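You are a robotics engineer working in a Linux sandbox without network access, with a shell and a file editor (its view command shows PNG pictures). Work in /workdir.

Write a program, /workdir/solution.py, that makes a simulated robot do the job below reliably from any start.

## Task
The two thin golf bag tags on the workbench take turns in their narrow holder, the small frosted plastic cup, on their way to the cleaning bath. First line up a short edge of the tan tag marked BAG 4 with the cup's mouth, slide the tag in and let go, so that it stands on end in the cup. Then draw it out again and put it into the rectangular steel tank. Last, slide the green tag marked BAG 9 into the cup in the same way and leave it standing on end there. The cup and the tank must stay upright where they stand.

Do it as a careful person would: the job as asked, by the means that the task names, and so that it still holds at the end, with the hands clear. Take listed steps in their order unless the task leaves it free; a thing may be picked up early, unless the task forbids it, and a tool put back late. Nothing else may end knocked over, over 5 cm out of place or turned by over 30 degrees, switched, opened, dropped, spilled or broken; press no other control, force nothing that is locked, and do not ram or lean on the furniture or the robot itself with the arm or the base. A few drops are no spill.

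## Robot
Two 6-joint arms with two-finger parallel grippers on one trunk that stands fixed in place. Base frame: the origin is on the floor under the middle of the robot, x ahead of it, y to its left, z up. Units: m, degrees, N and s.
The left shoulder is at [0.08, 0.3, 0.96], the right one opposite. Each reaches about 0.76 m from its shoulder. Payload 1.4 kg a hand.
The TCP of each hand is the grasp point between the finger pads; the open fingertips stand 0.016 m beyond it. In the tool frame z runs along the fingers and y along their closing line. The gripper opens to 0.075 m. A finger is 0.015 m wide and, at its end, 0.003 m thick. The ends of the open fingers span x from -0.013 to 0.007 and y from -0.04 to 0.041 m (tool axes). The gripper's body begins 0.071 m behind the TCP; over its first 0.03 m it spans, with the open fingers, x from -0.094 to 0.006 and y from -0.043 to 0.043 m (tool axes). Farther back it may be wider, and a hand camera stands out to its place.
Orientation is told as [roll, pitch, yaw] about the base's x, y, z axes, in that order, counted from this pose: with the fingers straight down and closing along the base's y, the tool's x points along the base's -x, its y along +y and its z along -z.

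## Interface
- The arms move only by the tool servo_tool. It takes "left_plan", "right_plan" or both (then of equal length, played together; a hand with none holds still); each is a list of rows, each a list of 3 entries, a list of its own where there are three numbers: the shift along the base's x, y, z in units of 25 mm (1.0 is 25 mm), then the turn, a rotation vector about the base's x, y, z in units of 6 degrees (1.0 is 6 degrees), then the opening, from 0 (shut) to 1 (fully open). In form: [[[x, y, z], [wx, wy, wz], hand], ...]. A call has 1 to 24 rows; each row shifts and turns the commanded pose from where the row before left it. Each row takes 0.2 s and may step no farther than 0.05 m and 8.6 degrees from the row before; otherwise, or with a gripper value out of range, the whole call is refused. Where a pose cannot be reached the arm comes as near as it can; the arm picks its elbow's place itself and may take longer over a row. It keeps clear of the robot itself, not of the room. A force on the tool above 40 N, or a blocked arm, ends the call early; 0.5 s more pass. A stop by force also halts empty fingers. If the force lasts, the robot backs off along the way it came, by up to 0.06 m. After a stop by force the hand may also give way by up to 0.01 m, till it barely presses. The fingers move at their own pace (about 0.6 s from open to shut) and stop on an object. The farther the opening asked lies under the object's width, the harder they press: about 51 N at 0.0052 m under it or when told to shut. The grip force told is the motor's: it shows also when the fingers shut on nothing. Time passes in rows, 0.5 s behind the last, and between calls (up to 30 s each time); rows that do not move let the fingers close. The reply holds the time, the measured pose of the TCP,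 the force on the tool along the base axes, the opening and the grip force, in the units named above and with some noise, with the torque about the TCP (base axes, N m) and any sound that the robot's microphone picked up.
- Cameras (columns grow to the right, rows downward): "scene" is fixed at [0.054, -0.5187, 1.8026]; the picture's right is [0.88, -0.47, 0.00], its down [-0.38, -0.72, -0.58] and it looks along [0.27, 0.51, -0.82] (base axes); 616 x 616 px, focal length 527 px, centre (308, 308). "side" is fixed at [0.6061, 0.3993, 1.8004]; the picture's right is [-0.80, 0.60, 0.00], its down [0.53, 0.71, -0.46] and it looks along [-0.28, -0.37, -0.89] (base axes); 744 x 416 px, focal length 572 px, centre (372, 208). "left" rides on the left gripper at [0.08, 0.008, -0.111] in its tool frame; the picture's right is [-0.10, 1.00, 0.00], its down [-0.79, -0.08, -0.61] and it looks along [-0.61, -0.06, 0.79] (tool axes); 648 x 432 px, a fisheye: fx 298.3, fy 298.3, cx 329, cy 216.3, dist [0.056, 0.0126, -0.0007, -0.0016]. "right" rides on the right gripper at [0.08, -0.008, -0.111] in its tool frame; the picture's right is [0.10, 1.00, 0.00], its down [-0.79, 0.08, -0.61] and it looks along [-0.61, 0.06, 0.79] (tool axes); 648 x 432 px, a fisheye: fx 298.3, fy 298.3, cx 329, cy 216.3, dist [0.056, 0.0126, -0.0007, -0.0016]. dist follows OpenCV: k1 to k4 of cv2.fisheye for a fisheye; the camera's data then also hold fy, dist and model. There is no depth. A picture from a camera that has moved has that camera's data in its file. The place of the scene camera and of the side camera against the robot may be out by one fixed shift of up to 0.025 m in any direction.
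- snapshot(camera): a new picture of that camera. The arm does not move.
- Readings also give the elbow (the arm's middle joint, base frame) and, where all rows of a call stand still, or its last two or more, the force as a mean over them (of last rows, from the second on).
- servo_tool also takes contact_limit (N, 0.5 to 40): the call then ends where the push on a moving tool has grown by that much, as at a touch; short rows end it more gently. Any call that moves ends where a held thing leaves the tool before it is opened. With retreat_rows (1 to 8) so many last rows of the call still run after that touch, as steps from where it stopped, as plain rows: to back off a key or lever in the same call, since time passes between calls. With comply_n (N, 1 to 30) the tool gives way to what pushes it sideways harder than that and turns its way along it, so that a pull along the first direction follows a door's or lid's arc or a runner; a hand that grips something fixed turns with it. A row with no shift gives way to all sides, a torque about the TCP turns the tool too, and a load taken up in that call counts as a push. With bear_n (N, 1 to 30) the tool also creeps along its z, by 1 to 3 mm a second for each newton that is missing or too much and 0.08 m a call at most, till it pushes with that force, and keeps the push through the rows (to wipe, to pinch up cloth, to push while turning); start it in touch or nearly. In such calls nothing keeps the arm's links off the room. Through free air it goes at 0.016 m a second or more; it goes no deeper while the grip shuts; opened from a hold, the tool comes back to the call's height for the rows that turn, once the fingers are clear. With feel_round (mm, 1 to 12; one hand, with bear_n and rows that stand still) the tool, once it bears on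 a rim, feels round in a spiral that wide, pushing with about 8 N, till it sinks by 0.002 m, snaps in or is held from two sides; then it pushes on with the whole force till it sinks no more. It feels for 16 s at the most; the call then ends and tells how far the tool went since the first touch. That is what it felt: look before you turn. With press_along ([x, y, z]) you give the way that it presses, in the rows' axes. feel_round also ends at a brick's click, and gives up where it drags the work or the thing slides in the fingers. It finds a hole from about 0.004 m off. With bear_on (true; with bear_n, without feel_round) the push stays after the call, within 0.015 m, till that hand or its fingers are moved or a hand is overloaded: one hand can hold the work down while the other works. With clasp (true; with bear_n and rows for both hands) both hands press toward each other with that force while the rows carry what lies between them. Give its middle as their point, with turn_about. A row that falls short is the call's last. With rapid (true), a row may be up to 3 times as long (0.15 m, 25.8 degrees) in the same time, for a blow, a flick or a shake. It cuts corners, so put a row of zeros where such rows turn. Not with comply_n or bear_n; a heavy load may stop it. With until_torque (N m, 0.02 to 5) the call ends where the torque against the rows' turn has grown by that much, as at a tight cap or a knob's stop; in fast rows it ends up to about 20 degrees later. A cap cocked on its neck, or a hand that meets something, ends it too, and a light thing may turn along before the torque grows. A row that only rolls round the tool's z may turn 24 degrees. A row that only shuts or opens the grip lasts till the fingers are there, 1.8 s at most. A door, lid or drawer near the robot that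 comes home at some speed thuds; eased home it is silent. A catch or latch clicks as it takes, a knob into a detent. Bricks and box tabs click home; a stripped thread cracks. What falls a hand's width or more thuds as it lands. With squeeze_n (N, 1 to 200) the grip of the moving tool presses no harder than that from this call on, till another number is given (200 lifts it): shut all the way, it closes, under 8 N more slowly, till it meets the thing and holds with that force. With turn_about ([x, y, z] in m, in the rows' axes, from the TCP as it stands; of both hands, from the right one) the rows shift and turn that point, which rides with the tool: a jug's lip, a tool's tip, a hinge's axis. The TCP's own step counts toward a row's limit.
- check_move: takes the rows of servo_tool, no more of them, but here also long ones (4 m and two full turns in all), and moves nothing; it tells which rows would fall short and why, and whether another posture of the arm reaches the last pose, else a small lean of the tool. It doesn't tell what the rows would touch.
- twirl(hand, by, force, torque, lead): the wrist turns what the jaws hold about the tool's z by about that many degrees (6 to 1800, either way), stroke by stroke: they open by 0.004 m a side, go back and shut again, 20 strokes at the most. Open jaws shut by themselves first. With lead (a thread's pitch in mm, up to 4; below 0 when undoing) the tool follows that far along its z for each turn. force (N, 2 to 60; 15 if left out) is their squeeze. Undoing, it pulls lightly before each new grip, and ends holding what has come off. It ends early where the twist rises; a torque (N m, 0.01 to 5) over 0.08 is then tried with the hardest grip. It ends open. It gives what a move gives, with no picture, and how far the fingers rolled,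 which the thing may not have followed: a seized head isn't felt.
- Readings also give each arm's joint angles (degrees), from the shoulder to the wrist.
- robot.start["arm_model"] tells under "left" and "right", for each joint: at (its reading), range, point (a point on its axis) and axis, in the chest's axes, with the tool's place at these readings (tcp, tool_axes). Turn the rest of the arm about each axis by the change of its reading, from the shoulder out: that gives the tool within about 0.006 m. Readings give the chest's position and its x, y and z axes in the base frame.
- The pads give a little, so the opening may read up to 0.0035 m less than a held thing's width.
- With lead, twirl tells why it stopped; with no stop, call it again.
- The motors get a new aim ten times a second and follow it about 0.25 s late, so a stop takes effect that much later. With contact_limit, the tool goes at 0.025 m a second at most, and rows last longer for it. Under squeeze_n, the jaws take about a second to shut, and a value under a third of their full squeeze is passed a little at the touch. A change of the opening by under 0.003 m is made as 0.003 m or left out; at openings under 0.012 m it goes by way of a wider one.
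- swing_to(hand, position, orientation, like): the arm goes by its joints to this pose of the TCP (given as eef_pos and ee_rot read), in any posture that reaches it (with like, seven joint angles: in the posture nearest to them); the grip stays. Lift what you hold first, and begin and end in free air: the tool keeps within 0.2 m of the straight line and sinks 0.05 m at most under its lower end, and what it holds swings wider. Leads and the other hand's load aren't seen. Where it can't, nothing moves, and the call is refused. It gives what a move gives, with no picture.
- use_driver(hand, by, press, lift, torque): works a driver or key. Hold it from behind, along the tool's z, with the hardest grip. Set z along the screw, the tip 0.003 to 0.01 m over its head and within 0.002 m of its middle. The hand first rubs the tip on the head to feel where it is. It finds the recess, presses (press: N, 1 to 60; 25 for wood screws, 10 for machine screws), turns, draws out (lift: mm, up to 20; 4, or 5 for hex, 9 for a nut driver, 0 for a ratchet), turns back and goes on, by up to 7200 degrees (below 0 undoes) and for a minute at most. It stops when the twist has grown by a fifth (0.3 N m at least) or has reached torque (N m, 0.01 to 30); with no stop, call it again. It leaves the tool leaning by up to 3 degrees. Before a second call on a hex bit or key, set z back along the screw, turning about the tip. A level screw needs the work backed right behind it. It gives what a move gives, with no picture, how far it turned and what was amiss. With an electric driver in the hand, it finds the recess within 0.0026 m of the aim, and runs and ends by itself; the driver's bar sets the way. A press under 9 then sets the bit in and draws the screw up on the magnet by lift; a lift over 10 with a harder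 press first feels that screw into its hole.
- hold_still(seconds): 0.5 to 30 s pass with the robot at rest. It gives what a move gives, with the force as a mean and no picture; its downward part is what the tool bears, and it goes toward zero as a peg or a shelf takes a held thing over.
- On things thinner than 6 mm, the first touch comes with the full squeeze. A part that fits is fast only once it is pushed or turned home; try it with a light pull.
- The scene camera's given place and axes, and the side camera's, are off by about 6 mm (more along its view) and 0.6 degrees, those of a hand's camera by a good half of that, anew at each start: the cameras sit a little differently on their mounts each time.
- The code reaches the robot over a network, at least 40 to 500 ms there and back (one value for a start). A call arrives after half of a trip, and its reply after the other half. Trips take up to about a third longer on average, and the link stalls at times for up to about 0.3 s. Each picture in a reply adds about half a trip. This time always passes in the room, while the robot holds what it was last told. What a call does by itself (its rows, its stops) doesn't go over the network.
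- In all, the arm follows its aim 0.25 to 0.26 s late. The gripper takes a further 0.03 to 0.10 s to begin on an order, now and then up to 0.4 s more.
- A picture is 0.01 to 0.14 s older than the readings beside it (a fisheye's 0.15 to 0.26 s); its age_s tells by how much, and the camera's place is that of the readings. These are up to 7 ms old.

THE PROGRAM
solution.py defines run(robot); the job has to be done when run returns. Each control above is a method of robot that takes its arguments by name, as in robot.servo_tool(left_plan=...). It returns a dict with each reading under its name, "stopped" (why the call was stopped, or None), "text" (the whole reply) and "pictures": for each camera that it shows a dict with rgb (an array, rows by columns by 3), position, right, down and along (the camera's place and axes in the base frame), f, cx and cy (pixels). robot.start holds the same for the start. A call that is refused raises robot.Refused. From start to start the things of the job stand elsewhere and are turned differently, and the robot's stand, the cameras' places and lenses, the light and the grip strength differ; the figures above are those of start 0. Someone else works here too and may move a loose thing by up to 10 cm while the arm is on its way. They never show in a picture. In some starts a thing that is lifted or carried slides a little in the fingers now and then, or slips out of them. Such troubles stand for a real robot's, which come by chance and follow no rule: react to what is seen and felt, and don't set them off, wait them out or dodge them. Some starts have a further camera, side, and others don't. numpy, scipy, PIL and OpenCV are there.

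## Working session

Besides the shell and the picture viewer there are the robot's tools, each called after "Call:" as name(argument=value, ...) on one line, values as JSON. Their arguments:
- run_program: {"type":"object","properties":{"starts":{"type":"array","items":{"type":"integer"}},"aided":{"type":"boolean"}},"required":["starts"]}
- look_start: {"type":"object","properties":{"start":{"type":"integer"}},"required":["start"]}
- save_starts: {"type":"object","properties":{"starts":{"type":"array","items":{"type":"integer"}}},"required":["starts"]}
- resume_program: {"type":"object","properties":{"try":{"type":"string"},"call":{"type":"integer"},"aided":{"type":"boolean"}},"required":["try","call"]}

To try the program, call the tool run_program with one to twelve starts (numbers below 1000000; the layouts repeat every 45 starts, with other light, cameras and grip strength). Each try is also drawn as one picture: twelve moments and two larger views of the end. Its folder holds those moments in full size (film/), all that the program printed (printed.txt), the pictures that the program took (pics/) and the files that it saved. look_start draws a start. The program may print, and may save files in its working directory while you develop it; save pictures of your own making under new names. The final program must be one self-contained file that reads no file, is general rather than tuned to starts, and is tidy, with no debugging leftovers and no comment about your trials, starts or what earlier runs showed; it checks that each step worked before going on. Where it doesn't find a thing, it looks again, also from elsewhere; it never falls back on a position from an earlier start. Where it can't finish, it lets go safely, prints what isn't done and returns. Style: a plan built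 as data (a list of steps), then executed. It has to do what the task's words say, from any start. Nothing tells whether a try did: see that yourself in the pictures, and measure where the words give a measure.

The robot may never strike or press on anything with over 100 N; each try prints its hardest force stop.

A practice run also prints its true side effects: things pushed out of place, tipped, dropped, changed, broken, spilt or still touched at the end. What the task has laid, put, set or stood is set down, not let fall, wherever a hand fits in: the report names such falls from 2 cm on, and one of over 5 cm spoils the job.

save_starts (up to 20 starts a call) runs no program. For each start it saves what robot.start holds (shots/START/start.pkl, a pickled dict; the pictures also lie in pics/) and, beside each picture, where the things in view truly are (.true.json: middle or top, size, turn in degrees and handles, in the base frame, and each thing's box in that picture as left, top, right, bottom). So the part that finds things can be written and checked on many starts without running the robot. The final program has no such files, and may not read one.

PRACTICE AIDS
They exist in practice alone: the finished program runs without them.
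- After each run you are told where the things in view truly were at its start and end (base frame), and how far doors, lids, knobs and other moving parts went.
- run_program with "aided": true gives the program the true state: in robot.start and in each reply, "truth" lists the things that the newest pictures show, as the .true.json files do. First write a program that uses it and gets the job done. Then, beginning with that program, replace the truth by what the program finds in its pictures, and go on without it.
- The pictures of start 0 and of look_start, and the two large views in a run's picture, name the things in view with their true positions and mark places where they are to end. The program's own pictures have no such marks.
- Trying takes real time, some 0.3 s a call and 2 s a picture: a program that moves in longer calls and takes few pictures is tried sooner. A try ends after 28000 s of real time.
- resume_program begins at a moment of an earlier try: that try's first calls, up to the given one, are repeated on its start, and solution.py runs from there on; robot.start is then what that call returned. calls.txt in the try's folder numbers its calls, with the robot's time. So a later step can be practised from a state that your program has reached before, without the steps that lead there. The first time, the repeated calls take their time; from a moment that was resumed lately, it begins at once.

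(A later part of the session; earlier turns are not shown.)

```bash
cd /workdir; cat src/1_geometry.py src/6_planning.py
```

```text
"""Stand two bag tags in turn in a narrow cup; the first goes on into the steel tank.

A tag is pinched by its long edges at one end with the hand leaning back, so
that a quarter turn of the wrist hangs it over the cup. It is drawn out again by
its faces. Every close move is made relative to what the hand's camera sees,
since the joint readings are off by millimetres and degrees.

Units are metres and degrees. A pose is a pair (position, rotation matrix).
"""
import itertools
from collections import namedtuple

import cv2
import numpy as np
from scipy.ndimage import gaussian_filter, map_coordinates
from scipy.optimize import least_squares
from scipy.spatial.transform import Rotation

# ---------------------------------------------------------------- the things

BENCH = 0.88
TAGS = ("tan", "green")
TAG_LENGTH, TAG_WIDTH, TAG_THICK = 0.084, 0.05, 0.005
LABEL_LENGTH, LABEL_WIDTH = 0.06, 0.028
CUP_HEIGHT, CUP_WALL = 0.09, 0.002
CUP_RIM, CUP_FOOT = 0.0312, 0.0284  # radii at the middle of the wall
TANK_LENGTH, TANK_WIDTH, TANK_HEIGHT, TANK_HANDLES = 0.15, 0.11, 0.069, 0.1
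FLOOR = 0.004  # thickness of the bottom of the cup and of the tank
TANK_LEVEL = 0.027  # where a tag comes to lie in the tank

# ---------------------------------------------------------------- geometry

X, Y, Z = np.eye(3)
HAND_DOWN = np.diag([-1.0, 1.0, -1.0])


def turn(axis, degrees):
    return Rotation.from_rotvec(np.multiply.outer(degrees, axis), degrees=True).as_matrix()


def rotvec(rot):
    return Rotation.from_matrix(rot).as_rotvec(degrees=True)


def norm(v):
    return np.linalg.norm(v, axis=-1)


def unit(v):
    return v / np.maximum(norm(v), 1e-12)[..., None]


def heading(degrees):
    a = np.radians(degrees)
    return np.stack([np.cos(a), np.sin(a), 0 * a], -1)


def azimuth(v):
    return np.degrees(np.arctan2(v[..., 1], v[..., 0]))


def sweep(start, end):
    """Azimuths that lead from one to another in steps of up to 10 degrees."""
    way = (end - start + 180) % 360 - 180
    return start + np.linspace(0, way, int(np.ceil(abs(way) / 10)) + 1)[1:]


def dot(a, b):
    return np.sum(a * b, -1)


def angle_between(a, b):
    return np.degrees(np.arctan2(norm(np.cross(a, b)), dot(a, b)))


def align(a, b):
    """The smallest rotation that takes direction a to direction b."""
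    return turn(unit(np.cross(a, b)), angle_between(a, b))


def orthonormal(matrix):
    u, _, vt = np.linalg.svd(np.asarray(matrix, float))
    return u @ vt


def hand_rotation(towards, tilt):
    """Fingers tilted from straight down towards an azimuth, the camera behind them."""
    return turn(Z, towards) @ turn(Y, -tilt) @ HAND_DOWN


def rotate(rot, v):
    return np.einsum("...ij,...j->...i", rot, v)


def compose(a, b):
    return a[0] + rotate(a[1], b[0]), a[1] @ b[1]


def invert(pose):
    back = np.swapaxes(pose[1], -1, -2)
    return -rotate(back, pose[0]), back


def place(pose, points):
    """Points of a thing's own frame as they lie when it has this pose, or each of many poses."""
    if np.ndim(pose[0]) > 1:
        return pose[0][:, None] + points @ np.swapaxes(pose[1], -1, -2)
    return pose[0] + points @ pose[1].T


def shifted(pose, by):
    return pose[0] + by, pose[1]


def pick(poses, index):
    return poses[0][index], poses[1][index]


def grid(*axes):
    return np.stack(np.meshgrid(*axes, indexing="ij"), -1).reshape(-1, len(axes))


def span(reach, step):
    n = int(round(reach / step))
    return np.arange(-n, n + 1) * step


# ---------------------------------------------------------------- kinematics

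SIDES = {"left": 1, "right": -1}
UPPER_ARM, FOREARM, WRIST_LINK, SHOULDER_OUT, ELBOW_ZERO = 0.264, 0.2522, 0.0741, 0.02, 13.8
WRIST_IN_TOOL = np.array([-0.044, 0.0, -0.1662])
JOINT_LOW = np.array([-140.0, -88.0, 17.0, -88.0, -88.0, -118.0])
JOINT_HIGH = np.array([140.0, 118.0, 175.0, 88.0, 88.0, 118.0])


def arm_base(hand):
    return np.array([0.06, 0.3 * SIDES[hand], 0.96])


def joints_for(hand, pose):
    """Inverse kinematics with the elbow up; the arm is left straight if it falls short."""
    position, rot = pose
    wrist = position + rot @ WRIST_IN_TOOL - arm_base(hand)
    swing = azimuth(wrist)
    out, across = heading(swing), heading(swing + 90)
    fingers = rot[..., 2]
    pitch = np.arctan2(dot(fingers, out), -fingers[..., 2])
    reach = dot(wrist, out) - SHOULDER_OUT - WRIST_LINK * np.sin(pitch)
    rise = wrist[..., 2] + WRIST_LINK * np.cos(pitch)
    length = np.clip(np.hypot(reach, rise), 0.05, UPPER_ARM + FOREARM - 1e-9)
    at_shoulder = np.arccos((UPPER_ARM**2 + length**2 - FOREARM**2) / (2 * UPPER_ARM * length))
    at_elbow = np.arccos((UPPER_ARM**2 + FOREARM**2 - length**2) / (2 * UPPER_ARM * FOREARM))
    shoulder = np.degrees(np.arctan2(reach, rise) - at_shoulder)
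    elbow = 180 - np.degrees(at_elbow) + ELBOW_ZERO
    hinge = out * np.cos(pitch)[..., None] + Z * np.sin(pitch)[..., None]
    return np.stack([swing, shoulder, elbow, 180 - np.degrees(pitch) - shoulder - elbow,
                     np.degrees(np.arcsin(np.clip(dot(fingers, across), -1, 1))),
                     np.degrees(np.arctan2(-dot(rot[..., 1], hinge), -dot(rot[..., 0], hinge)))], -1)


def slack(joints):
    """Degrees left to the nearest joint limit; 2 mm left to the stretched arm count as one."""
    stretch = (UPPER_ARM + FOREARM) * (1 - np.cos(np.radians(joints[..., 2] - ELBOW_ZERO) / 2))
    return np.minimum(np.minimum(joints - JOINT_LOW, JOINT_HIGH - joints).min(-1), stretch / 0.002)


def forward(hand, joints):
    """Tool positions, tool rotations and points along the arm for rows of joint angles."""
    swing, shoulder, elbow, bend, yaw, roll = np.atleast_2d(joints).T
    out = heading(swing)

    def link(length, from_up):
        a = np.radians(from_up)[:, None]
        return length * (out * np.sin(a) + Z * np.cos(a))

    at_elbow = arm_base(hand) + SHOULDER_OUT * out + link(UPPER_ARM, shoulder)
    at_bend = at_elbow + link(FOREARM, shoulder + elbow - ELBOW_ZERO)
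    down = shoulder + elbow + bend
    wrist = at_bend + link(WRIST_LINK, down)
    rot = turn(Z, swing) @ turn(Y, down - 180) @ turn(X, yaw) @ HAND_DOWN @ turn(Z, -roll)
    links = [at_elbow, (at_elbow + at_bend) / 2, at_bend, wrist, wrist + link(0.04, down - 90)]
    return wrist - rot @ WRIST_IN_TOOL, rot, np.stack(links, 1)


# ---------------------------------------------------------------- where the hands must be

TIP_CORNERS = np.array([[-0.005, 0, 0.0165], [0.006, 0, 0.0165]])
FLARE = 43  # degrees by which a finger widens on the side away from the camera
AZIMUTHS = np.arange(-180.0, 180.0, 5.0)
PINCH_OPENING, DRAW_OPENING = 0.064, 0.026
DRAW_TILTS = 10, 20, 30, 40, 50, 60
ENTRY_DEPTH, DRAW_DEPTH, DRAW_LIFT = 0.011, 0.02, 0.105
TANK_APPROACH = 0.1
TANK_PLACES = grid(span(0.02, 0.01), span(0.01, 0.01), [FLOOR])
DETOUR_COST = 40
RIM = CUP_RIM * heading(np.arange(0, 360, 10.0)) + CUP_HEIGHT * Z
TIPPING = [  # the tag's lean, how far the fingertips reach below its top, and the opening
    (14, 0.017, 0.014), (28, 0.015, 0.028), (42, 0.013, 0.042), (56, 0.011, 0.042), (68, 0.009, 0.042)]


def fingertips_at(point, rot):
    """The hand's pose that has the middle of its tips over a point, their lowest corner level with it."""
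    corners = TIP_CORNERS @ np.swapaxes(rot, -1, -2)
    return point - corners.mean(-2) * [1, 1, 0] - corners[..., 2].min(-1)[..., None] * Z, rot


def pinch_hold(askew, along, tilt):
    """The hand's pose at the long edges of a lying tag, in the tag's frame."""
    return fingertips_at(np.multiply.outer(along, X) - TAG_THICK / 2 * Z, hand_rotation(askew, tilt))


END_HOLD = pinch_hold(0, 0.036, -20)


def over_cup(grip, cup, towards, height, back=0.0, aside=0.0):
    """The hand's pose that hangs its tag on end, with the lower edge this high over the cup's rim."""
    foot = cup[0] + (CUP_HEIGHT + height) * Z - back * heading(towards) + aside * heading(towards + 90)
    return compose(standing_pose(foot, towards + 180), invert(grip))


def insertion_depth(grip):
    """How far a tag can go into the cup with the fingers still clear of the rim."""
    overhang = TAG_LENGTH / 2 + place(invert(grip), TIP_CORNERS)[:, 0].min()
    return min(overhang - 0.0025, CUP_HEIGHT - FLOOR)


def draw_pose(cup, towards, tilt, depth):
    """The hand with its tips this deep in the cup, and the fingers centred in the mouth."""
    ahead = max(depth, ENTRY_DEPTH) / 2 * (np.tan(np.radians(tilt)) - np.tan(np.radians(FLARE - tilt)))
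    return fingertips_at(cup[0] + (CUP_HEIGHT - depth) * Z + ahead * heading(towards), hand_rotation(towards, tilt))


def lowest_view(hand, tilt):
    """The greatest depth of the fingertips in the cup at which the camera still looks down on the rim."""
    return (hand_rotation(0, tilt) @ (hand.mount[0] - FINGERTIP))[2] - 0.04


def cheapest(costs, *columns):
    """The lowest of some costs, and the entries of the columns that go with it."""
    best = np.argmin(costs)
    return (costs[best], *(column[best] for column in columns))


def choose(options, what):
    """The cheapest of some options that each begin with their cost, without the cost."""
    cost, *rest = min(options, key=lambda option: option[0])
    if not np.isfinite(cost):
        raise Trouble(f"there is no way to {what}")
    return rest


def plan_look(hand, target, distance, near=None, swerve=0):
    """A pose in free air from which the hand's camera sees a point, past what the hand holds."""
    radial = azimuth(target - arm_base(hand.name))
    aside = (-32, 32) if hand.tag and hand.width > TAG_WIDTH / 2 else (0,)
    towards, tilt, farther, side = grid(radial + span(90, 10), range(0, 70, 10), (0, 0.03, 0.06, 0.09), aside).T
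    rot = hand_rotation(towards, tilt)
    ray = turn(X, side) @ turn(Y, -17) @ Z
    poses = target - rotate(rot, hand.mount[0] + (distance + farther)[:, None] * ray), rot
    points, radii = hand_spheres(hand.opening, hand.grip)
    lowest = (place(poses, points)[..., 2] - radii).min(1)
    near = turn(Z, swerve) @ (hand_rotation(radial, 20) if near is None else near)
    costs = (hand.strain(poses, hand.opening, hand.grip, wanted=0.05) + 2000 * np.maximum(SAFE_HEIGHT - lowest, 0)
             + 0.4 * norm(rotvec(rot @ near.T)) + 100 * farther)
    return tuple(choose([cheapest(costs, *poses)], "look from close by"))


def plan_sighting(hand, view, towards, height, share, failed=()):
    """How far back and aside a tag must hang for the camera to see this share of the cup's rim past it."""
    cup = hand.room.things["cup"]
    offsets = grid(np.arange(0.01, 0.08, 0.01), span(0.09, 0.01))
    poses = over_cup(hand.grip, cup, np.full(len(offsets), towards), height, offsets[:, :1], offsets[:, 1:])
    rims = [place(invert(compose(poses, hand.mount)), place(cup, RIM + error * Z)) for error in (-height / 3, 0)]
    shown = np.min([view.sees(view.project_local(rim)).mean(1) for rim in rims], 0)
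    costs = (hand.strain(poses, PINCH_OPENING, hand.grip, ignore=["cup"]) + 300 * np.maximum(share - shown, 0)
             + 300 * norm(offsets) + 100 * norm(poses[0] - hand.pose[0])
             + sum(100 * (norm(offsets - offset) < 0.035) for offset in failed))
    return choose([cheapest(costs, offsets)], "look at the cup's mouth")[0]


def tipping_poses(grip, middle, towards, tilt, fall):
    """The hand's poses for laying its tag on a floor, so that it falls one way and ends round a middle.

    In the first the tag stands on that middle, in the second where it is let go; the others ease it over
    between loose fingers.
    """
    rot, foot = hand_rotation(towards, tilt), middle - TAG_LENGTH / 2 * fall
    lowest = (place(grip, TAG_CORNERS) @ np.swapaxes(rot, 1, 2))[..., 2].min(1)
    poses = [(point - rotate(rot, grip[0]) * [1, 1, 0] - lowest[:, None] * Z, rot) for point in (middle, foot)]
    for lean, depth, opening in TIPPING:
        top = foot + TAG_LENGTH * (np.sin(np.radians(lean)) * fall + np.cos(np.radians(lean)) * Z)
        poses.append(fingertips_at(top + (TAG_THICK - opening) / 2 * fall - depth * Z, rot))
    return poses


def tipping_options(hand, grip, middles, near=None):
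    """Costs and poses for laying a tag, held by its faces, flat with its middle at one of these points."""
    upright_tilt = np.degrees(np.arctan2(-grip[1][0, 0], -grip[1][2, 0]))
    radial = azimuth(middles.mean(0) - arm_base(hand.name))
    index, towards, slant, side = grid(range(len(middles)), radial + span(90, 10), span(20, 10), [-90, 90]).T
    tags = middles[index.astype(int)], turn(Z, towards + side)
    fits = hand.room.clearance(place(tags, TAG_POINTS), 0, hollow=True) > 0.007
    if not fits.any():
        return [(np.inf, [])]
    poses = tipping_poses(grip, tags[0][fits], towards[fits], upright_tilt + slant[fits], tags[1][fits, :, 0])
    extra = 0.05 * slant[fits] ** 2 + (0 if near is None else norm(rotvec(poses[0][1] @ near.T)))

    def strain(pose, lifts, *holding):
        return np.max([hand.strain(shifted(pose, lift * Z), *holding, hollow=True, wanted=0.02) for lift in lifts], 0)

    options = []
    worst = np.maximum(strain(poses[0], (0.05, TANK_APPROACH), 0.014, grip), strain(poses[1], (0, 0.08), 0.014, grip))
    for count, (lean, _, opening) in enumerate(TIPPING, 2):
        worst = np.maximum(worst, strain(poses[count], (0, 0.06), opening))
        costs = worst + extra + 60 * np.cos(np.radians(lean))
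        options.append((costs.min(), [pick(pose, costs.argmin()) for pose in poses[:count + 1]]))
    return options


def plan_tipping(hand, middles, near=None):
    return choose(tipping_options(hand, hand.grip, middles, near), f"lay the {hand.tag} tag flat")[0]


def tank_cost(hand, tilt):
    """What it will cost this hand to lay a tag in the tank that it has drawn with this tilt."""
    grip = compose(invert(draw_pose((0 * Z, np.eye(3)), 0, tilt, DRAW_DEPTH)), standing_pose(FLOOR * Z, 90))
    options = tipping_options(hand, grip, place(hand.room.things["tank"], TANK_PLACES[1::6]))
    return min(1000, *(cost for cost, _ in options))


def with_twist(costs):
    """For each azimuth, the cost of turning a tag in the cup from there to the best one nearby, and that one."""
    twists = (AZIMUTHS[:, None] - AZIMUTHS + 180) % 360 - 180
    totals = costs + np.where(abs(twists) > 40, np.inf, 0.25 * abs(twists) + 4 * (twists != 0))
    return totals.min(1), AZIMUTHS[totals.argmin(1)]


def draw_costs(hand, tilt):
    """For each azimuth to reach into the cup by: the cost, and the azimuth to come out by."""
    deep = draw_pose(hand.room.things["cup"], AZIMUTHS, tilt, DRAW_DEPTH)
    inside, before, after = (hand.strain(shifted(deep, up * Z), DRAW_OPENING, ignore=["cup", *TAGS])
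                             for up in (0, 0.05, DRAW_LIFT))
    after, out = with_twist(after)
    return np.maximum(inside, before) + after + 0.03 * max(tilt - 30, 0) ** 2 + tank_cost(hand, tilt), out


def plan_draw(hands, tag):
    """The hand, its tilt and its azimuths in and out for drawing a tag from the cup by its faces."""
    askew = (AZIMUTHS - azimuth(tag[1][:, 2])) % 180 - 90
    extra = np.where(abs(askew) > 22, np.inf, 0.3 * askew**2)
    return choose([(cost, hand, tilt, towards, out) for hand in hands for tilt in DRAW_TILTS
                   for costs, outs in [draw_costs(hand, tilt)]
                   for cost, towards, out in [cheapest(costs + extra, AZIMUTHS, outs)]], "reach into the cup")


def later_costs(hands, name):
    """For each azimuth to leave a tag in the cup by: what drawing it out again will cost, if that is due."""
    if name != "tan":
        return 0 * AZIMUTHS
    costs = np.min([draw_costs(hand, tilt)[0] for hand in hands for tilt in DRAW_TILTS], 0)
    quarter = len(AZIMUTHS) // 4
    costs = np.minimum(np.roll(costs, quarter), np.roll(costs, -quarter))
    return np.minimum(costs - min(costs.min(), 1000), 300)


def best_insertion(hand, grip, later):
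    """The cost of standing a tag in the cup, the azimuth to go in by and the one to let go by."""
    cup, things = hand.room.things["cup"], ["cup", *TAGS]
    deep = hand.strain(over_cup(grip, cup, AZIMUTHS, -insertion_depth(grip)), PINCH_OPENING, ignore=things)
    high = hand.strain(over_cup(grip, cup, AZIMUTHS, 0.016), PINCH_OPENING, grip, ignore=things)
    askance = (AZIMUTHS - azimuth(cup[0] - arm_base(hand.name)) + 180) % 360 - 180
    entry, towards = with_twist(high + deep / 2 + 0.002 * askance**2)
    return cheapest(entry + deep / 2 + later, towards, AZIMUTHS)


def onward_costs(hands, name):
    """For each hand: what the way into the cup will cost once it holds a tag by its end."""
    later = later_costs(hands, name)
    return {hand: best_insertion(hand, invert(END_HOLD), later)[0] for hand in hands}


def pinch_costs(hand, poses, opening, name):
    return sum(hand.strain(shifted(poses, up * Z), opening, ignore=[name], wanted=0.025) for up in (0, 0.04))


def both_ends(tag):
    return np.array([tag[0], tag[0]]), turn(Z, azimuth(tag[1][:, 0]) + np.array([0, 180]))


def plan_pinch(hands, name, onward, keep=None):
    """The hand, the tag's pose, the hold and the opening for pinching a tag off the bench.

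    The hold is END_HOLD if that will do; with any other the tag is first moved to a better place.
    """
    options = []
    for hand in hands:
        ends, change = both_ends(hand.room.things[name]), 15 * (hand is not keep)
        cost, *tag = cheapest(pinch_costs(hand, compose(ends, END_HOLD), PINCH_OPENING, name), *ends)
        options.append((cost + onward[hand] + change, hand, tuple(tag), END_HOLD, PINCH_OPENING))
        for most_askew, most_along, opening in ((0, 0.03, 0.062), (14, 0.015, 0.067), (28, 0.015, FULL_OPENING)):
            end, askew, along, tilt = grid([0, 1], sorted({-most_askew, most_askew}),
                                           span(most_along, 0.015), range(-10, 50, 10)).T
            tags, holds = pick(ends, end.astype(int)), pinch_hold(askew, along, tilt)
            costs = (pinch_costs(hand, compose(tags, holds), opening, name) + DETOUR_COST + min(onward.values())
                     + 1.5 * most_askew + 300 * abs(along) + 0.01 * (tilt - 10) ** 2 + change)
            best = np.argmin(costs)
            options.append((costs[best], hand, pick(tags, best), pick(holds, best), opening))
    return choose(options, f"pinch the {name} tag")


def resting_hold(grip):
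    """The hand's pose on its tag once that lies on the bench, however it has swivelled in the fingers."""
    hold = invert(grip)
    tilt = np.degrees(np.arctan2(hold[1][0, 2], -hold[1][2, 2]))
    tips = place(hold, TIP_CORNERS).mean(0) * [1, 1, 0] - TAG_THICK / 2 * Z
    return fingertips_at(tips, turn(Y, tilt - np.clip(tilt, -22, 42)) @ hold[1])


def plan_set_down(hand, onward):
    """A place on bare wood for the tag in the hand, where a hand can then take it by its end."""
    room, name, now = hand.room, hand.tag, compose(hand.pose, hand.grip)
    yaws = AZIMUTHS[::3]
    x, y, yaw = grid(room.front + np.arange(0, 0.2, 0.02), span(0.48, 0.03), yaws).T
    tags = np.stack([x, y, 0 * x + BENCH + TAG_THICK / 2], 1), turn(Z, yaw)
    again = np.min([pinch_costs(other, compose(tags, END_HOLD), PINCH_OPENING, name) + cost + 15 * (other is not hand)
                    for other, cost in onward.items()], 0).reshape(-1, len(yaws))
    again = np.minimum(np.minimum(again, np.roll(again, len(yaws) // 2, 1)).ravel(), 500)
    covered = place(tags, 1.4 * TAG_POINTS)
    costs = (again + pinch_costs(hand, compose(tags, resting_hold(hand.grip)), PINCH_OPENING, name)
             + 200 * room.clutter_at(covered).max(1) + np.where(room.clearance(covered, 0, [name]) > 0.01, 0, np.inf)
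             + 40 * norm(tags[0] - now[0]) + 0.03 * angle_between(tags[1][..., 0], now[1][:, 0])
             + 200 * np.maximum(room.front + 0.03 - x, 0))
    return tuple(choose([cheapest(costs, *tags)], f"set the {name} tag down"))
```

```bash
cd /workdir; cat src/2_vision.py src/3_finding.py; cat dev/hook.py
```

```text
# ---------------------------------------------------------------- cameras

class View:
    """A picture, its lens, the camera's pose and the pixels that show the room."""

    def __init__(self, picture, pose=None):
        self.picture = picture
        axes = np.array([picture["right"], picture["down"], picture["along"]]).T
        self.pose = pose or (np.array(picture["position"], float), orthonormal(axes))
        self.focal, self.centre = picture["f"], np.array([picture["cx"], picture["cy"]])
        self.dist = picture.get("dist")
        rgb = gaussian_filter(np.asarray(picture["rgb"], np.float32), (0.6, 0.6, 0))
        self.red, self.green, self.blue = np.moveaxis(rgb, -1, 0).copy()
        self.veil = self.blue - 0.5 * self.red  # high on frosted plastic, low on wood
        self.grey = 100 * np.minimum(np.log((self.blue + 8) / (self.red + 8)), 0)
        self.clear = np.zeros(self.red.shape, np.uint8)
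        self.clear[2:-2, 2:-2] = 1

    @property
    def contrast(self):
        """High on thin shiny wires, whatever they mirror."""
        slopes = [slope for image in (self.red, self.blue) for slope in np.gradient(100 * np.log(image + 20))]
        return gaussian_filter(np.linalg.norm(slopes, axis=0) ** 0.7, 1.6)

    def project(self, points):
        return self.project_local((points - self.pose[0]) @ self.pose[1])

    def project_local(self, local):
        if self.dist is None:
            return self.centre + self.focal * local[..., :2] / np.maximum(local[..., 2:], 1e-3)
        radius = np.maximum(np.hypot(local[..., 0], local[..., 1]), 1e-9)
        angle = np.arctan2(radius, local[..., 2])
        bent = angle * np.polyval([*self.dist[::-1], 1.0], np.minimum(angle, 1.6) ** 2)
        return self.centre + (self.focal * bent / radius)[..., None] * local[..., :2]

    def sees(self, pixels):
        height, width = self.clear.shape
        column = np.clip(np.rint(pixels[..., 0]), 0, width - 1).astype(int)
        row = np.clip(np.rint(pixels[..., 1]), 0, height - 1).astype(int)
        return self.clear[row, column] > 0

    def cover(self, points, border=3):
        """Mark what lies behind the hull of these points as hidden."""
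        hull = cv2.convexHull(np.rint(self.project(points)).astype(np.int32))
        cv2.fillConvexPoly(self.clear, hull, 0)
        cv2.polylines(self.clear, [hull], True, 0, 2 * border)

    def pixel_size(self, point):
        return norm(point - self.pose[0]) / self.focal

    def close_to(self, point):
        return norm(point - self.pose[0]) < 0.5


def sample(image, pixels):
    return map_coordinates(image, [pixels[..., 1], pixels[..., 0]], order=1, mode="nearest")


# ---------------------------------------------------------------- outlines

class Outline:
    """Points on a thing's edges, with the edges' directions and their darker sides.

    Points marked as ridge lie on a thin bright line instead of on a step.
    """

    def __init__(self, points, along, outward, ridge=False):
        self.points, self.along, self.outward = points, along, outward
        self.ridge = np.broadcast_to(ridge, len(along))

    def __add__(self, other):
        return Outline(*(np.concatenate([getattr(self, name), getattr(other, name)])
                         for name in ("points", "along", "outward", "ridge")))


def segment(start, end, outward, count, ridge=False):
    share = (np.arange(count)[:, None] + 0.5) / count
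    start, end = np.array(start, float), np.array(end, float)
    return Outline(start + share * (end - start), np.tile(unit(end - start), (count, 1)),
                   np.tile(outward, (count, 1)), ridge)


def rectangle(length, width, z, corner, counts, ridge=False):
    a, b = length / 2, width / 2
    sides = [segment((corner - a, s * b, z), (a - corner, s * b, z), s * Y, counts[0], ridge) for s in (1, -1)]
    sides += [segment((s * a, corner - b, z), (s * a, b - corner, z), s * X, counts[1], ridge) for s in (1, -1)]
    return sum(sides[1:], sides[0])


def arc(radius, z, angles, ridge=False):
    return Outline(radius * heading(angles) + z * Z, heading(angles + 90), heading(angles), ridge)


LABEL = rectangle(LABEL_LENGTH, LABEL_WIDTH, TAG_THICK / 2, 0.002, (16, 12))
TAG_EDGE = rectangle(TAG_LENGTH - 0.001, TAG_WIDTH - 0.001, 0, 0.004, (14, 12))  # the edges are rounded
TANK_MOUTH = rectangle(TANK_LENGTH, TANK_WIDTH, TANK_HEIGHT, 0.012, (20, 14))
TANK_WIRES = sum((wire for x in (-0.0745, 0.0745) for wire in (  # the rim and the two handles
    segment((x, -0.025, 0.098), (x, 0.025, 0.098), Z, 8, ridge=True),
    segment((x, -0.025, 0.073), (x, -0.025, 0.096), Y, 5, ridge=True),
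    segment((x, 0.025, 0.073), (x, 0.025, 0.096), Y, 5, ridge=True))),
    rectangle(0.147, 0.108, TANK_HEIGHT, 0.012, (20, 14), ridge=True))


def tag_outline(eye):
    """A tag's silhouette, seen from a point (or each of many) in its own frame."""
    sight = eye[..., None, :] - TAG_EDGE.points
    face = -np.sign(dot(sight, TAG_EDGE.outward) * sight[..., 2])[..., None] * Z
    return Outline(TAG_EDGE.points + 0.4 * TAG_THICK * face, TAG_EDGE.along, TAG_EDGE.outward + face)


def cup_outline(eye):
    """The cup's rim, floor and two flanks, seen from a point in its own frame."""
    facing = azimuth(eye)
    radius = CUP_FOOT + (CUP_RIM - CUP_FOOT) * eye[2] / CUP_HEIGHT
    graze = np.degrees(np.arccos(min(radius / max(norm(eye[:2]), 1e-6), 0.9)))
    outline = arc(CUP_RIM, CUP_HEIGHT, facing + np.arange(0, 360, 5.0), ridge=True)
    outline += arc(CUP_FOOT - CUP_WALL / 2, FLOOR, facing + np.arange(0, 360, 12.0))
    for side in (heading(facing + graze), heading(facing - graze)):
        outline += segment((CUP_FOOT + CUP_WALL / 4) * side + FLOOR * Z,
                           (CUP_RIM + CUP_WALL / 4) * side + CUP_HEIGHT * Z, side, 10)
    return outline


def edge_normals(view, pose, outline):
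    points = place(pose, outline.points)
    pixels = view.project(points)
    along = view.project(points + 1e-4 * outline.along @ pose[1].T) - pixels
    outward = view.project(points + 1e-4 * outline.outward @ pose[1].T) - pixels
    normals = unit(along[:, ::-1] * [1, -1])
    return pixels, normals * np.where(dot(normals, outward) < 0, -1, 1)[:, None]


def edge_strength(image, pixels, normals, ridge, thickness):
    """How clearly the image steps down along the normals or, for a ridge, shows a bright line."""
    def at(offset):
        return sample(image, pixels + offset * normals)

    strength = at(-1) - at(1)
    if ridge.any():
        flanks = at(-thickness), at(thickness)
        strength = np.where(ridge, 2 * at(0) - 1.5 * np.maximum(*flanks) - 0.5 * np.minimum(*flanks), strength)
    return np.maximum(strength, 0)


def fit(view, image, shape, pose, spread, off, weakest, noise=0.35, in_sight=0.5):
    """Move a pose till a shape (an outline, or a function of the eye) lies on the picture's edges.

    spread tells how unsure the pose is (three shifts, three turns), off how far to search.
    Returns the pose and the share that matches of the outline in sight, of which in_sight is expected.
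    """
    def outline_at(at):
        return shape(place(invert(at), view.pose[0])) if callable(shape) else shape

    outline, scale = outline_at(pose), np.array(spread, float)
    points = place(pose, outline.points)
    middle = points.mean(0)
    pixel = view.pixel_size(middle)
    thickness = max(1.5, CUP_WALL / pixel)

    across = span(off, 1.5 * pixel)
    shifts = grid(across, across, span(off, 8 * pixel)) @ align(Z, middle - view.pose[0]).T
    pixels = view.project(points + shifts[:, None])
    strength = edge_strength(image, pixels, edge_normals(view, pose, outline)[1], outline.ridge, thickness)
    shift = shifts[np.argmax(np.sum(np.minimum(strength, 3 * weakest) * view.sees(pixels), 1))]
    state = np.append(shift / scale[:3], np.zeros(3))

    def posed(x):
        spin = Rotation.from_rotvec((x * scale)[3:], degrees=True).as_matrix()
        return middle + (x * scale)[:3] + spin @ (pose[0] - middle), spin @ pose[1]

    for width in (5, 3.5, 2.5, 1.5):
        outline = outline_at(posed(state))
        pixels, normals = edge_normals(view, posed(state), outline)
        offsets = span(width, 0.25)
        profiles = edge_strength(image, pixels + offsets[:, None, None] * normals, normals, outline.ridge, thickness)
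        strength, peaks = profiles.max(0), offsets[profiles.argmax(0)]
        weights = np.maximum(profiles - 0.5 * strength, 0) * (abs(offsets[:, None] - peaks) < 2) + 1e-9
        targets = pixels + (offsets @ weights / weights.sum(0))[:, None] * normals
        seen = view.sees(pixels + 2 * normals) & view.sees(pixels - 2 * normals)
        trust = seen * np.clip(strength / weakest - 0.5, 0, 1) / noise**2

        def misses(x):
            return dot(view.project(place(posed(x), outline.points)) - targets, normals)

        for tolerance in np.geomspace(width, 1.5 * noise, 4):
            miss = misses(state)
            slopes = np.stack([(misses(state + 1e-3 * e) - miss) / 1e-3 for e in np.eye(6)], 1)
            weights = trust / (1 + (miss / tolerance) ** 2) ** 2
            state = state - np.linalg.solve(slopes.T @ (slopes * weights[:, None]) + np.eye(6),
                                            slopes.T @ (weights * miss) + state)
    matched = seen & (strength > weakest) & (abs(misses(state)) < 3 * noise)
    return posed(state), matched.sum() / max(seen.sum(), in_sight * len(seen))


def close_in(view, image, points, pose, spread):
    """Draw poses ever more narrowly round those that put some points on bright lines of an image."""
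    generator, middle = np.random.default_rng(0), place(pose, points.mean(0))
    mean, covariance = np.zeros(6), np.eye(6)
    for blur in np.geomspace(6, 1, 10):
        lines = gaussian_filter(image, blur) - gaussian_filter(image, 2.5 * blur)
        states = generator.multivariate_normal(mean, covariance, 3000)
        spins = Rotation.from_rotvec((states * spread)[:, 3:], degrees=True).as_matrix()
        poses = middle + (states * spread)[:, :3] + spins @ (pose[0] - middle), spins @ pose[1]
        pixels = view.project(place(poses, points))
        scores = np.sum(np.tanh(sample(lines, pixels) / lines.std()) * view.sees(pixels), 1) - dot(states, states) / 2
        best = states[np.argsort(-scores)[:100]]
        mean, covariance = best.mean(0), 1.5 * np.cov(best.T)
    return pick(poses, scores.argmax())


# ---------------------------------------------------------------- the hand's camera

FINGER_EDGE = np.array([[-39.7, 1.3, -25.3], [-16.9, 0, 1.7], [-4.7, 0, 15.1], [4.7, 0, 15.2], [5.7, 2.5, 17.5],
                        [6.2, 3.9, 8.7], [7.2, 6.9, -13.3], [7.2, 14.5, -31.3], [7.2, 22.1, -49.3]]) / 1000
FINGERTIP = 0.016 * Z


def drawn_mount(hand):
    """Pose of the hand's camera in the tool frame, as designed."""
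    s = SIDES[hand]
    axes = [[-0.0975 * s, -0.787, -0.6091], [0.9952, -0.0771 * s, -0.0597 * s], [0, -0.612, 0.7908]]
    return np.array([0.0804, 0.0079 * s, -0.1107]), orthonormal(axes)


def finger_edge(side, opening):
    return (FINGER_EDGE + opening / 2 * Y) * [1, side, 1]


def finger_outline(eye, opening):
    pieces = []
    for side in (1, -1):
        edge = finger_edge(side, opening)
        for a, b, count in zip(edge, edge[1:], (5, 5, 3, 1, 2, 6, 4, 4)):
            pieces.append(segment(a, b, unit(side * np.cross(b - a, a - eye)), count))
    return sum(pieces[1:], pieces[0])


def measure_mount(hand, picture, opening):
    """The camera's true pose on the hand, from the fingers' outline, and the share that matched."""
    view = View(picture, drawn_mount(hand))
    outline = finger_outline(view.pose[0], opening)
    fingers, share = fit(view, -view.red, outline, (np.zeros(3), np.eye(3)), [0.003] * 3 + [0.2] * 3, 0.009, 14)
    return compose(invert(fingers), view.pose), share

# ---------------------------------------------------------------- finding the things

def box_loop(length, width, z, corner, counts):
    a, b = length / 2, width / 2
    xs, ys = np.linspace(corner - a, a - corner, counts[0]), np.linspace(corner - b, b - corner, counts[1])
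    return np.vstack([grid(xs, [-b], [z]), grid([a], ys, [z]), grid(xs[::-1], [b], [z]), grid([-a], ys[::-1], [z])])


LABEL_LOOP = box_loop(LABEL_LENGTH, LABEL_WIDTH, TAG_THICK / 2, 0.004, (8, 4))
BORDER_LOOP = box_loop(0.072, 0.039, TAG_THICK / 2, 0.004, (8, 4))
TEXT_AREA = grid(span(0.024, 0.002), span(0.01, 0.002), [TAG_THICK / 2])
TAG_TOP = grid([TAG_LENGTH / 2 - 0.002], span(0.018, 0.003), [0])
TANK_LOOP = box_loop(TANK_LENGTH, TANK_WIDTH, TANK_HEIGHT, 0.014, (9, 7))
TANK_INSIDE = grid(span(0.025, 0.025), span(0.025, 0.025), [TANK_HEIGHT])
FLOOR_LOOP = (CUP_FOOT - CUP_WALL / 2) * heading(np.arange(0, 360, 22.5)) + FLOOR * Z


def cup_loops(eye, feet):
    """The silhouettes of cups that stand at these points."""
    facing = azimuth(eye - feet)[:, None]
    graze = np.degrees(np.arccos(np.minimum(CUP_RIM / norm((eye - feet)[:, :2]), 0.9)))[:, None]
    share = np.linspace(0.1, 0.9, 5)[:, None]
    radius = CUP_FOOT + share * (CUP_RIM - CUP_FOOT)
    near = CUP_FOOT * heading(facing + graze * np.linspace(-0.8, 0.8, 8))
    far = CUP_RIM * heading(facing + 180 + (180 - graze) * np.linspace(-0.85, 0.85, 10)) + CUP_HEIGHT * Z
    up, down = (radius * heading(facing + side * graze) + share * CUP_HEIGHT * Z for side in (1, -1))
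    return feet[:, None] + np.concatenate([near, up, far, down[:, ::-1]], 1)


def stand_out(view, image, loops, gap, cap):
    """How much brighter closed loops of points are inside than outside, from -1 to 1."""
    pixels = view.project(loops)
    normals = unit((np.roll(pixels, -1, -2) - np.roll(pixels, 1, -2))[..., ::-1] * [1, -1])
    normals *= np.sign(dot(normals, pixels - pixels.mean(-2, keepdims=True)))[..., None]
    step = normals * np.maximum(gap / view.pixel_size(loops), 1.3)[..., None]
    inner, outer = pixels - step, pixels + step
    seen = view.sees(inner) & view.sees(outer)
    rise = np.clip((sample(image, inner) - sample(image, outer)) / cap, -1, 1)
    return np.sum(rise * seen, -1) / np.maximum(seen.sum(-1), 0.7 * seen.shape[-1])


def bright_places(view, image, area, step, probes, margin):
    """Places in an area (middle, reach) where the image is brighter than the bench at the probes."""
    places = area[0] + grid(span(area[1][0], step), span(area[1][1], step), [0])
    pixels = view.project(places[:, None] + probes)
    seen = view.sees(pixels).any(1)
    values = np.median(sample(image, pixels[seen]), 1)
    return places[seen][values > np.percentile(values, 25) + margin] if seen.any() else places[:0]


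def candidates(scores, places, yaws, count):
    """The poses with the best scores (by yaw and place) that lie apart, each with its score."""
    best, found = scores.max(0), []
    while len(found) < count and len(best) and best.max() > 0.4:
        k = best.argmax()
        found.append(((places[k], turn(Z, yaws[scores[:, k].argmax()])), best[k]))
        best[norm(places - places[k]) < 0.03] = 0
    return found


def flat_candidates(view, image, loop, places, yaw_step, gap, cap, count):
    yaws = np.arange(0.0, 180.0, yaw_step)
    scores = [stand_out(view, image, places[:, None] + loop @ turn(Z, yaw).T, gap, cap) for yaw in yaws]
    return candidates(np.array(scores), places, yaws, count)


def best_of(found, least):
    """The best of some pairs (pose, quality), or None if none is good enough."""
    return max((pair for pair in found if pair[1] >= least), key=lambda pair: pair[1], default=None)


def standing(doubt):
    """Spread of a fit for a thing on the bench; doubt is the camera's error in height and tilt."""
    return [0.01, 0.01, doubt[0], doubt[1], doubt[1], 6]


def tag_colour(view, pose):
    """The name of the tag whose label lies at this pose, or None."""
    border, text = (view.project(place(pose, points)) for points in (BORDER_LOOP, TEXT_AREA))
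    border, text = border[view.sees(border)], text[view.sees(text)]
    if min(len(border), len(text)) < 8:
        return None
    channels = view.red, view.green, view.blue
    light = sample(view.green, text)
    paper = np.array([np.median(sample(image, text[light >= np.percentile(light, 70)])) for image in channels])
    red, green, blue = np.array([np.median(sample(image, border)) for image in channels]) / np.maximum(paper, 1)
    if np.percentile(light, 8) > 0.81 * paper[1] or paper[2] < 0.55 * paper[0]:
        return None
    if green > 1.35 * red and green > 1.15 * blue:
        return "green"
    return "tan" if red > 0.5 and red > 1.03 * green and green > 1.15 * blue else None


def fit_label(view, name, pose, spread, off):
    return fit(view, view.blue if name == "tan" else view.red, LABEL, pose, spread, off, 10)


def find_tag(view, name, area, doubt):
    """A tag that lies face up in an area."""
    area = area[0] + TAG_THICK / 2 * Z, area[1]
    places = bright_places(view, view.veil, area, 0.004, 0.0105 * heading(np.arange(0, 360, 45)), 32)
    found = [fit_label(view, name, pose, standing(doubt), 0.003)
             for pose, _ in flat_candidates(view, view.veil, LABEL_LOOP, places, 12, 0.0035, 25, 6)]
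    return best_of([pair for pair in found if tag_colour(view, pair[0]) == name], 0.9)


def tag_tint(view, name):
    """An image in which a tag is brighter than frosted plastic and steel."""
    return -view.veil if name == "tan" else view.green - view.red


def best_silhouette(view, image, poses, cap):
    """Of many poses for a tag, the one that stands out most from what lies around it, and by how much."""
    eye = rotate(np.swapaxes(poses[1], 1, 2), view.pose[0] - poses[0])
    outline = tag_outline(eye)
    across = unit(np.cross(outline.along, eye[:, None] - outline.points))
    across *= 0.0012 * np.sign(dot(across, outline.outward))[..., None]
    inner, outer = (view.project(place(poses, outline.points + side * across)) for side in (-1, 1))
    seen = view.sees(inner) & view.sees(outer)
    rise = np.tanh((sample(image, inner) - sample(image, outer)) / cap)
    scores = np.sum(rise * seen, -1) / np.maximum(seen.sum(-1), 0.6 * seen.shape[-1])
    return pick(poses, scores.argmax()), scores.max()


def standing_pose(foot, facing, lean=0.0):
    """A tag on end: its x axis up, its z axis towards an azimuth, to which its top leans."""
    rot = turn(Z, facing) @ turn(Y, lean) @ np.array([Z, -Y, X]).T
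    return foot + rot[..., 0] * TAG_LENGTH / 2, rot


def find_tag_in_cup(view, name, cup):
    facing, bottom, top, along = grid(np.arange(0, 180, 4.0), span(0.009, 0.003), span(0.015, 0.0015),
                                      span(0.002, 0.002)).T
    foot = cup[0] + FLOOR * Z + bottom[:, None] * heading(facing) + along[:, None] * heading(facing + 90)
    poses = standing_pose(foot, facing, np.degrees(np.arcsin((top - bottom) / TAG_LENGTH)))
    pose, score = best_silhouette(view, tag_tint(view, name), poses, 50)
    top = view.project(place(pose, TAG_TOP))
    red, green, blue = (np.median(sample(image, top)) for image in (view.red, view.green, view.blue))
    coloured = red > green > 1.3 * blue if name == "tan" else green > 1.2 * max(red, blue)
    return (pose, score) if coloured and score > 0.12 else None


def tag_share_of_tank(view, tank):
    """How much of what is in sight inside the tank has the tan tag's colour, in tag areas."""
    level = grid(span(TANK_LENGTH / 2 - 0.006, 0.002), span(TANK_WIDTH / 2 - 0.006, 0.002), [TANK_LEVEL])
    eye = place(invert(tank), view.pose[0])
    mouth = level + (eye - level) * (TANK_HEIGHT - TANK_LEVEL) / (eye[2] - TANK_LEVEL)
    pixels = view.project(place(tank, level))
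    pixels = pixels[view.sees(pixels) & (abs(mouth[:, :2]) < np.array([TANK_LENGTH, TANK_WIDTH]) / 2 - 0.005).all(1)]
    red, green, blue = (sample(image, pixels) for image in (view.red, view.green, view.blue))
    return np.sum((red > 35) & (red > 1.1 * green) & (red > 1.5 * blue)) * 0.002**2 / (TAG_LENGTH * TAG_WIDTH)


def fit_cup(view, pose, spread, off):
    in_sight = 0.28 if view.pixel_size(pose[0]) < 0.0008 else 0.5  # from close by, a held tag hides much of it
    return fit(view, view.veil, cup_outline, pose, spread, off, 3.5, in_sight=in_sight)


def find_cup(view, area, doubt):
    places = bright_places(view, view.veil, area, 0.004, FLOOR_LOOP[::4] * [0.6, 0.6, 1], 5)
    silhouette = stand_out(view, view.veil, cup_loops(view.pose[0], places), 0.004, 10)
    floor = stand_out(view, view.veil, places[:, None] + FLOOR_LOOP, 0.004, 10)
    found = []
    for pose, score in candidates(np.sqrt(np.maximum(silhouette, 0) * np.maximum(floor, 0))[None], places, [0.0], 5):
        pose, share = fit_cup(view, pose, standing(doubt), 0.005)
        found.append((pose, share * (0.85 if view.close_to(pose[0]) else score)))
    return best_of(found, 0.52)


def fit_tank(view, pose, spread):
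    """The tank as a hand's camera sees it, by its rim and handles."""
    contrast = view.contrast
    pose = close_in(view, contrast, TANK_WIRES.points, pose, spread)
    return fit(view, contrast, TANK_WIRES, pose, spread, 0.002, 0.6, noise=0.6)


def find_tank(view, area, doubt):
    steel = np.minimum(view.grey + 60, view.blue - 15)
    places = bright_places(view, steel, area, 0.008, TANK_INSIDE, 20)
    found = []
    for pose, score in flat_candidates(view, view.grey, TANK_LOOP, places, 6, 0.007, 20, 3):
        if view.close_to(pose[0]):
            found.append(fit_tank(view, pose, standing(doubt)))
        else:
            pose, share = fit(view, view.grey, TANK_MOUTH, pose, standing((doubt[0] / 3, doubt[1])), 0.004, 4, 0.6)
            light = np.median(sample(view.blue, view.project(place(pose, TANK_INSIDE))))
            found.append((pose, score * share * min(light / 70, 1)))
    return best_of(found, 0.68)


def refit(view, name, pose, off):
    """Measure a thing that is known to lie within off of a pose; returns its pose and match, or None."""
    spread = [off / 2] * 3 + [0.5 + 70 * off] * 2 + [4.0]
    if name in TAGS:
        return best_of([fit_label(view, name, pose, spread, off)], 0.8)
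    return best_of([fit_cup(view, pose, spread, off) if name == "cup" else fit_tank(view, pose, spread)], 0.62)


def find(view, name, area, doubt):
    """A thing's pose and how well it matched, or None."""
    if name in TAGS:
        return find_tag(view, name, area, doubt)
    return {"cup": find_cup, "tank": find_tank}[name](view, area, doubt)


# ---------------------------------------------------------------- dev only
import pickle as _pk, time as _tm, traceback as _tb
np.set_printoptions(precision=1, suppress=True, linewidth=200)
class _Log:
    def __init__(s, robot):
        s.r, s.start, s.Refused, s.log = robot, robot.start, robot.Refused, [("start", {}, robot.start)]
    def __getattr__(s, n):
        f = getattr(s.r, n)
        def g(**k):
            r = f(**k); s.log.append((n, k, r))
            x = [f"{a}: {r[a]}" for a in r if 'reach' in a or 'sound' in a or 'heard' in a]
            if x or r.get("stopped"): _say("  !", r.get("stopped"), x)
            return r
        return g
_out = open("trace.txt", "w"); _print = print
def print(*a): _print(*a); _print(*a, file=_out, flush=True)
def _say(*a): _print(f"[{len(DEV.log) - 1}]", *a, file=_out, flush=True)
def _wrap(owner, name, after):
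    f = owner[name] if isinstance(owner, dict) else getattr(owner, name)
    def g(*a, **k):
        r = f(*a, **k); after(r, *a, **k); return r
    if isinstance(owner, dict): owner[name] = g
    else: setattr(owner, name, g)
def _mm(v): return np.round(1000 * np.asarray(v), 1)
def _at(p): return f"{_mm(p[0])} az {azimuth(np.cross(p[1][:, 1], Z)):.0f} tilt {np.degrees(np.arctan2(p[1][:, 2] @ np.cross(p[1][:, 1], Z), -p[1][2, 2])):.0f}"
_G = globals()
_wrap(Hand, "move", lambda r, h, p, **k: _say("  move", h.name[0], _mm(p[0]), "miss", _mm(h.pose[0] - p[0]), rotvec(h.pose[1] @ p[1].T), "F", h.reading[h.name + "_contact_force"]))
_wrap(Hand, "travel", lambda r, h, p: _say("  travel", h.name[0], _at(p), "slack %.0f" % slack(h.joints_for(p)), "miss", _mm(h.pose[0] - p[0])))
_wrap(Hand, "set_opening", lambda r, h, o: _say("  opening", o, h.width))
_wrap(Hand, "track", lambda r, h, v: _say("  grip", _mm(h.grip[0]), rotvec(h.grip[1] @ END_HOLD[1]), "w", h.width))
_wrap(Hand, "learn", lambda r, h, n, s, v: _say("  learn", n, _mm(r[0]), "yaw %.0f" % azimuth(r[1][:, 0]), "lean", rotvec(align(Z, s[1][:, 2]))[:2], "off", h.offsets))
_wrap(Room, "survey", lambda r, room, *a: _say("  survey", {n: tuple(int(x) for x in _mm(room.things[n][0])[:2]) for n in r}))
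_wrap(_G, "find", lambda r, v, n, *a: v.dist is not None and _say("  find", n, r and round(float(r[1]), 2)))
_wrap(_G, "find_tag_in_cup", lambda r, v, n, c: _say("  in cup", n, r and (round(float(r[1]), 2), "top", _mm(place(r[0], .042 * X) - c[0]), "facing", int(azimuth(r[0][1][:, 2])))))
_wrap(_G, "choose", lambda r, o, what: _say("  choose", what, "%.0f" % min(x[0] for x in o), [getattr(x, "name", None) or round(float(x), 3) for x in r if np.isscalar(x) or isinstance(x, Hand)]))
_wrap(_G, "tag_share_of_tank", lambda r, v, t: _say("  in tank %.2f" % r))
_wrap(Job, "take_stock", lambda r, j, n: print("  stock", n, j.where[n], "at call", len(DEV.log) - 1))
def _shares(name):
    def after(r, v, *a):
        if v.dist is not None and _tb.extract_stack()[-3].name in ("refit", "track"): _say("  ", name, "%.2f" % r[1])
    _wrap(_G, name, after)
for _n in ("fit_cup", "fit_tank", "fit_label"): _shares(_n)
_states = {}
_look = Hand.look
def _looking(h):
    _states[len(DEV.log)] = dict(hand=h.name, offsets=h.offsets, mount=h.mount, tag=h.tag, grip=h.grip, things=dict(h.room.things),
        reading={k: v for k, v in h.reading.items() if k not in ("pictures", "text")},
        by=[(f.f_code.co_name, f.f_locals.get("name")) for f, _ in _tb.walk_stack(__import__('sys')._getframe(1))][:4])
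    return _look(h)
Hand.look = _looking
_run = run
def run(robot):
    global DEV
    DEV = L = _Log(robot); t = _tm.process_time()
    try: _run(L)
    except Exception: print(_tb.format_exc())
    finally:
        _pk.dump(L.log, open("log.pkl", "wb")); _pk.dump(_states, open("states.pkl", "wb")); print("calls", len(L.log) - 1, "cpu", round(_tm.process_time() - t))
```

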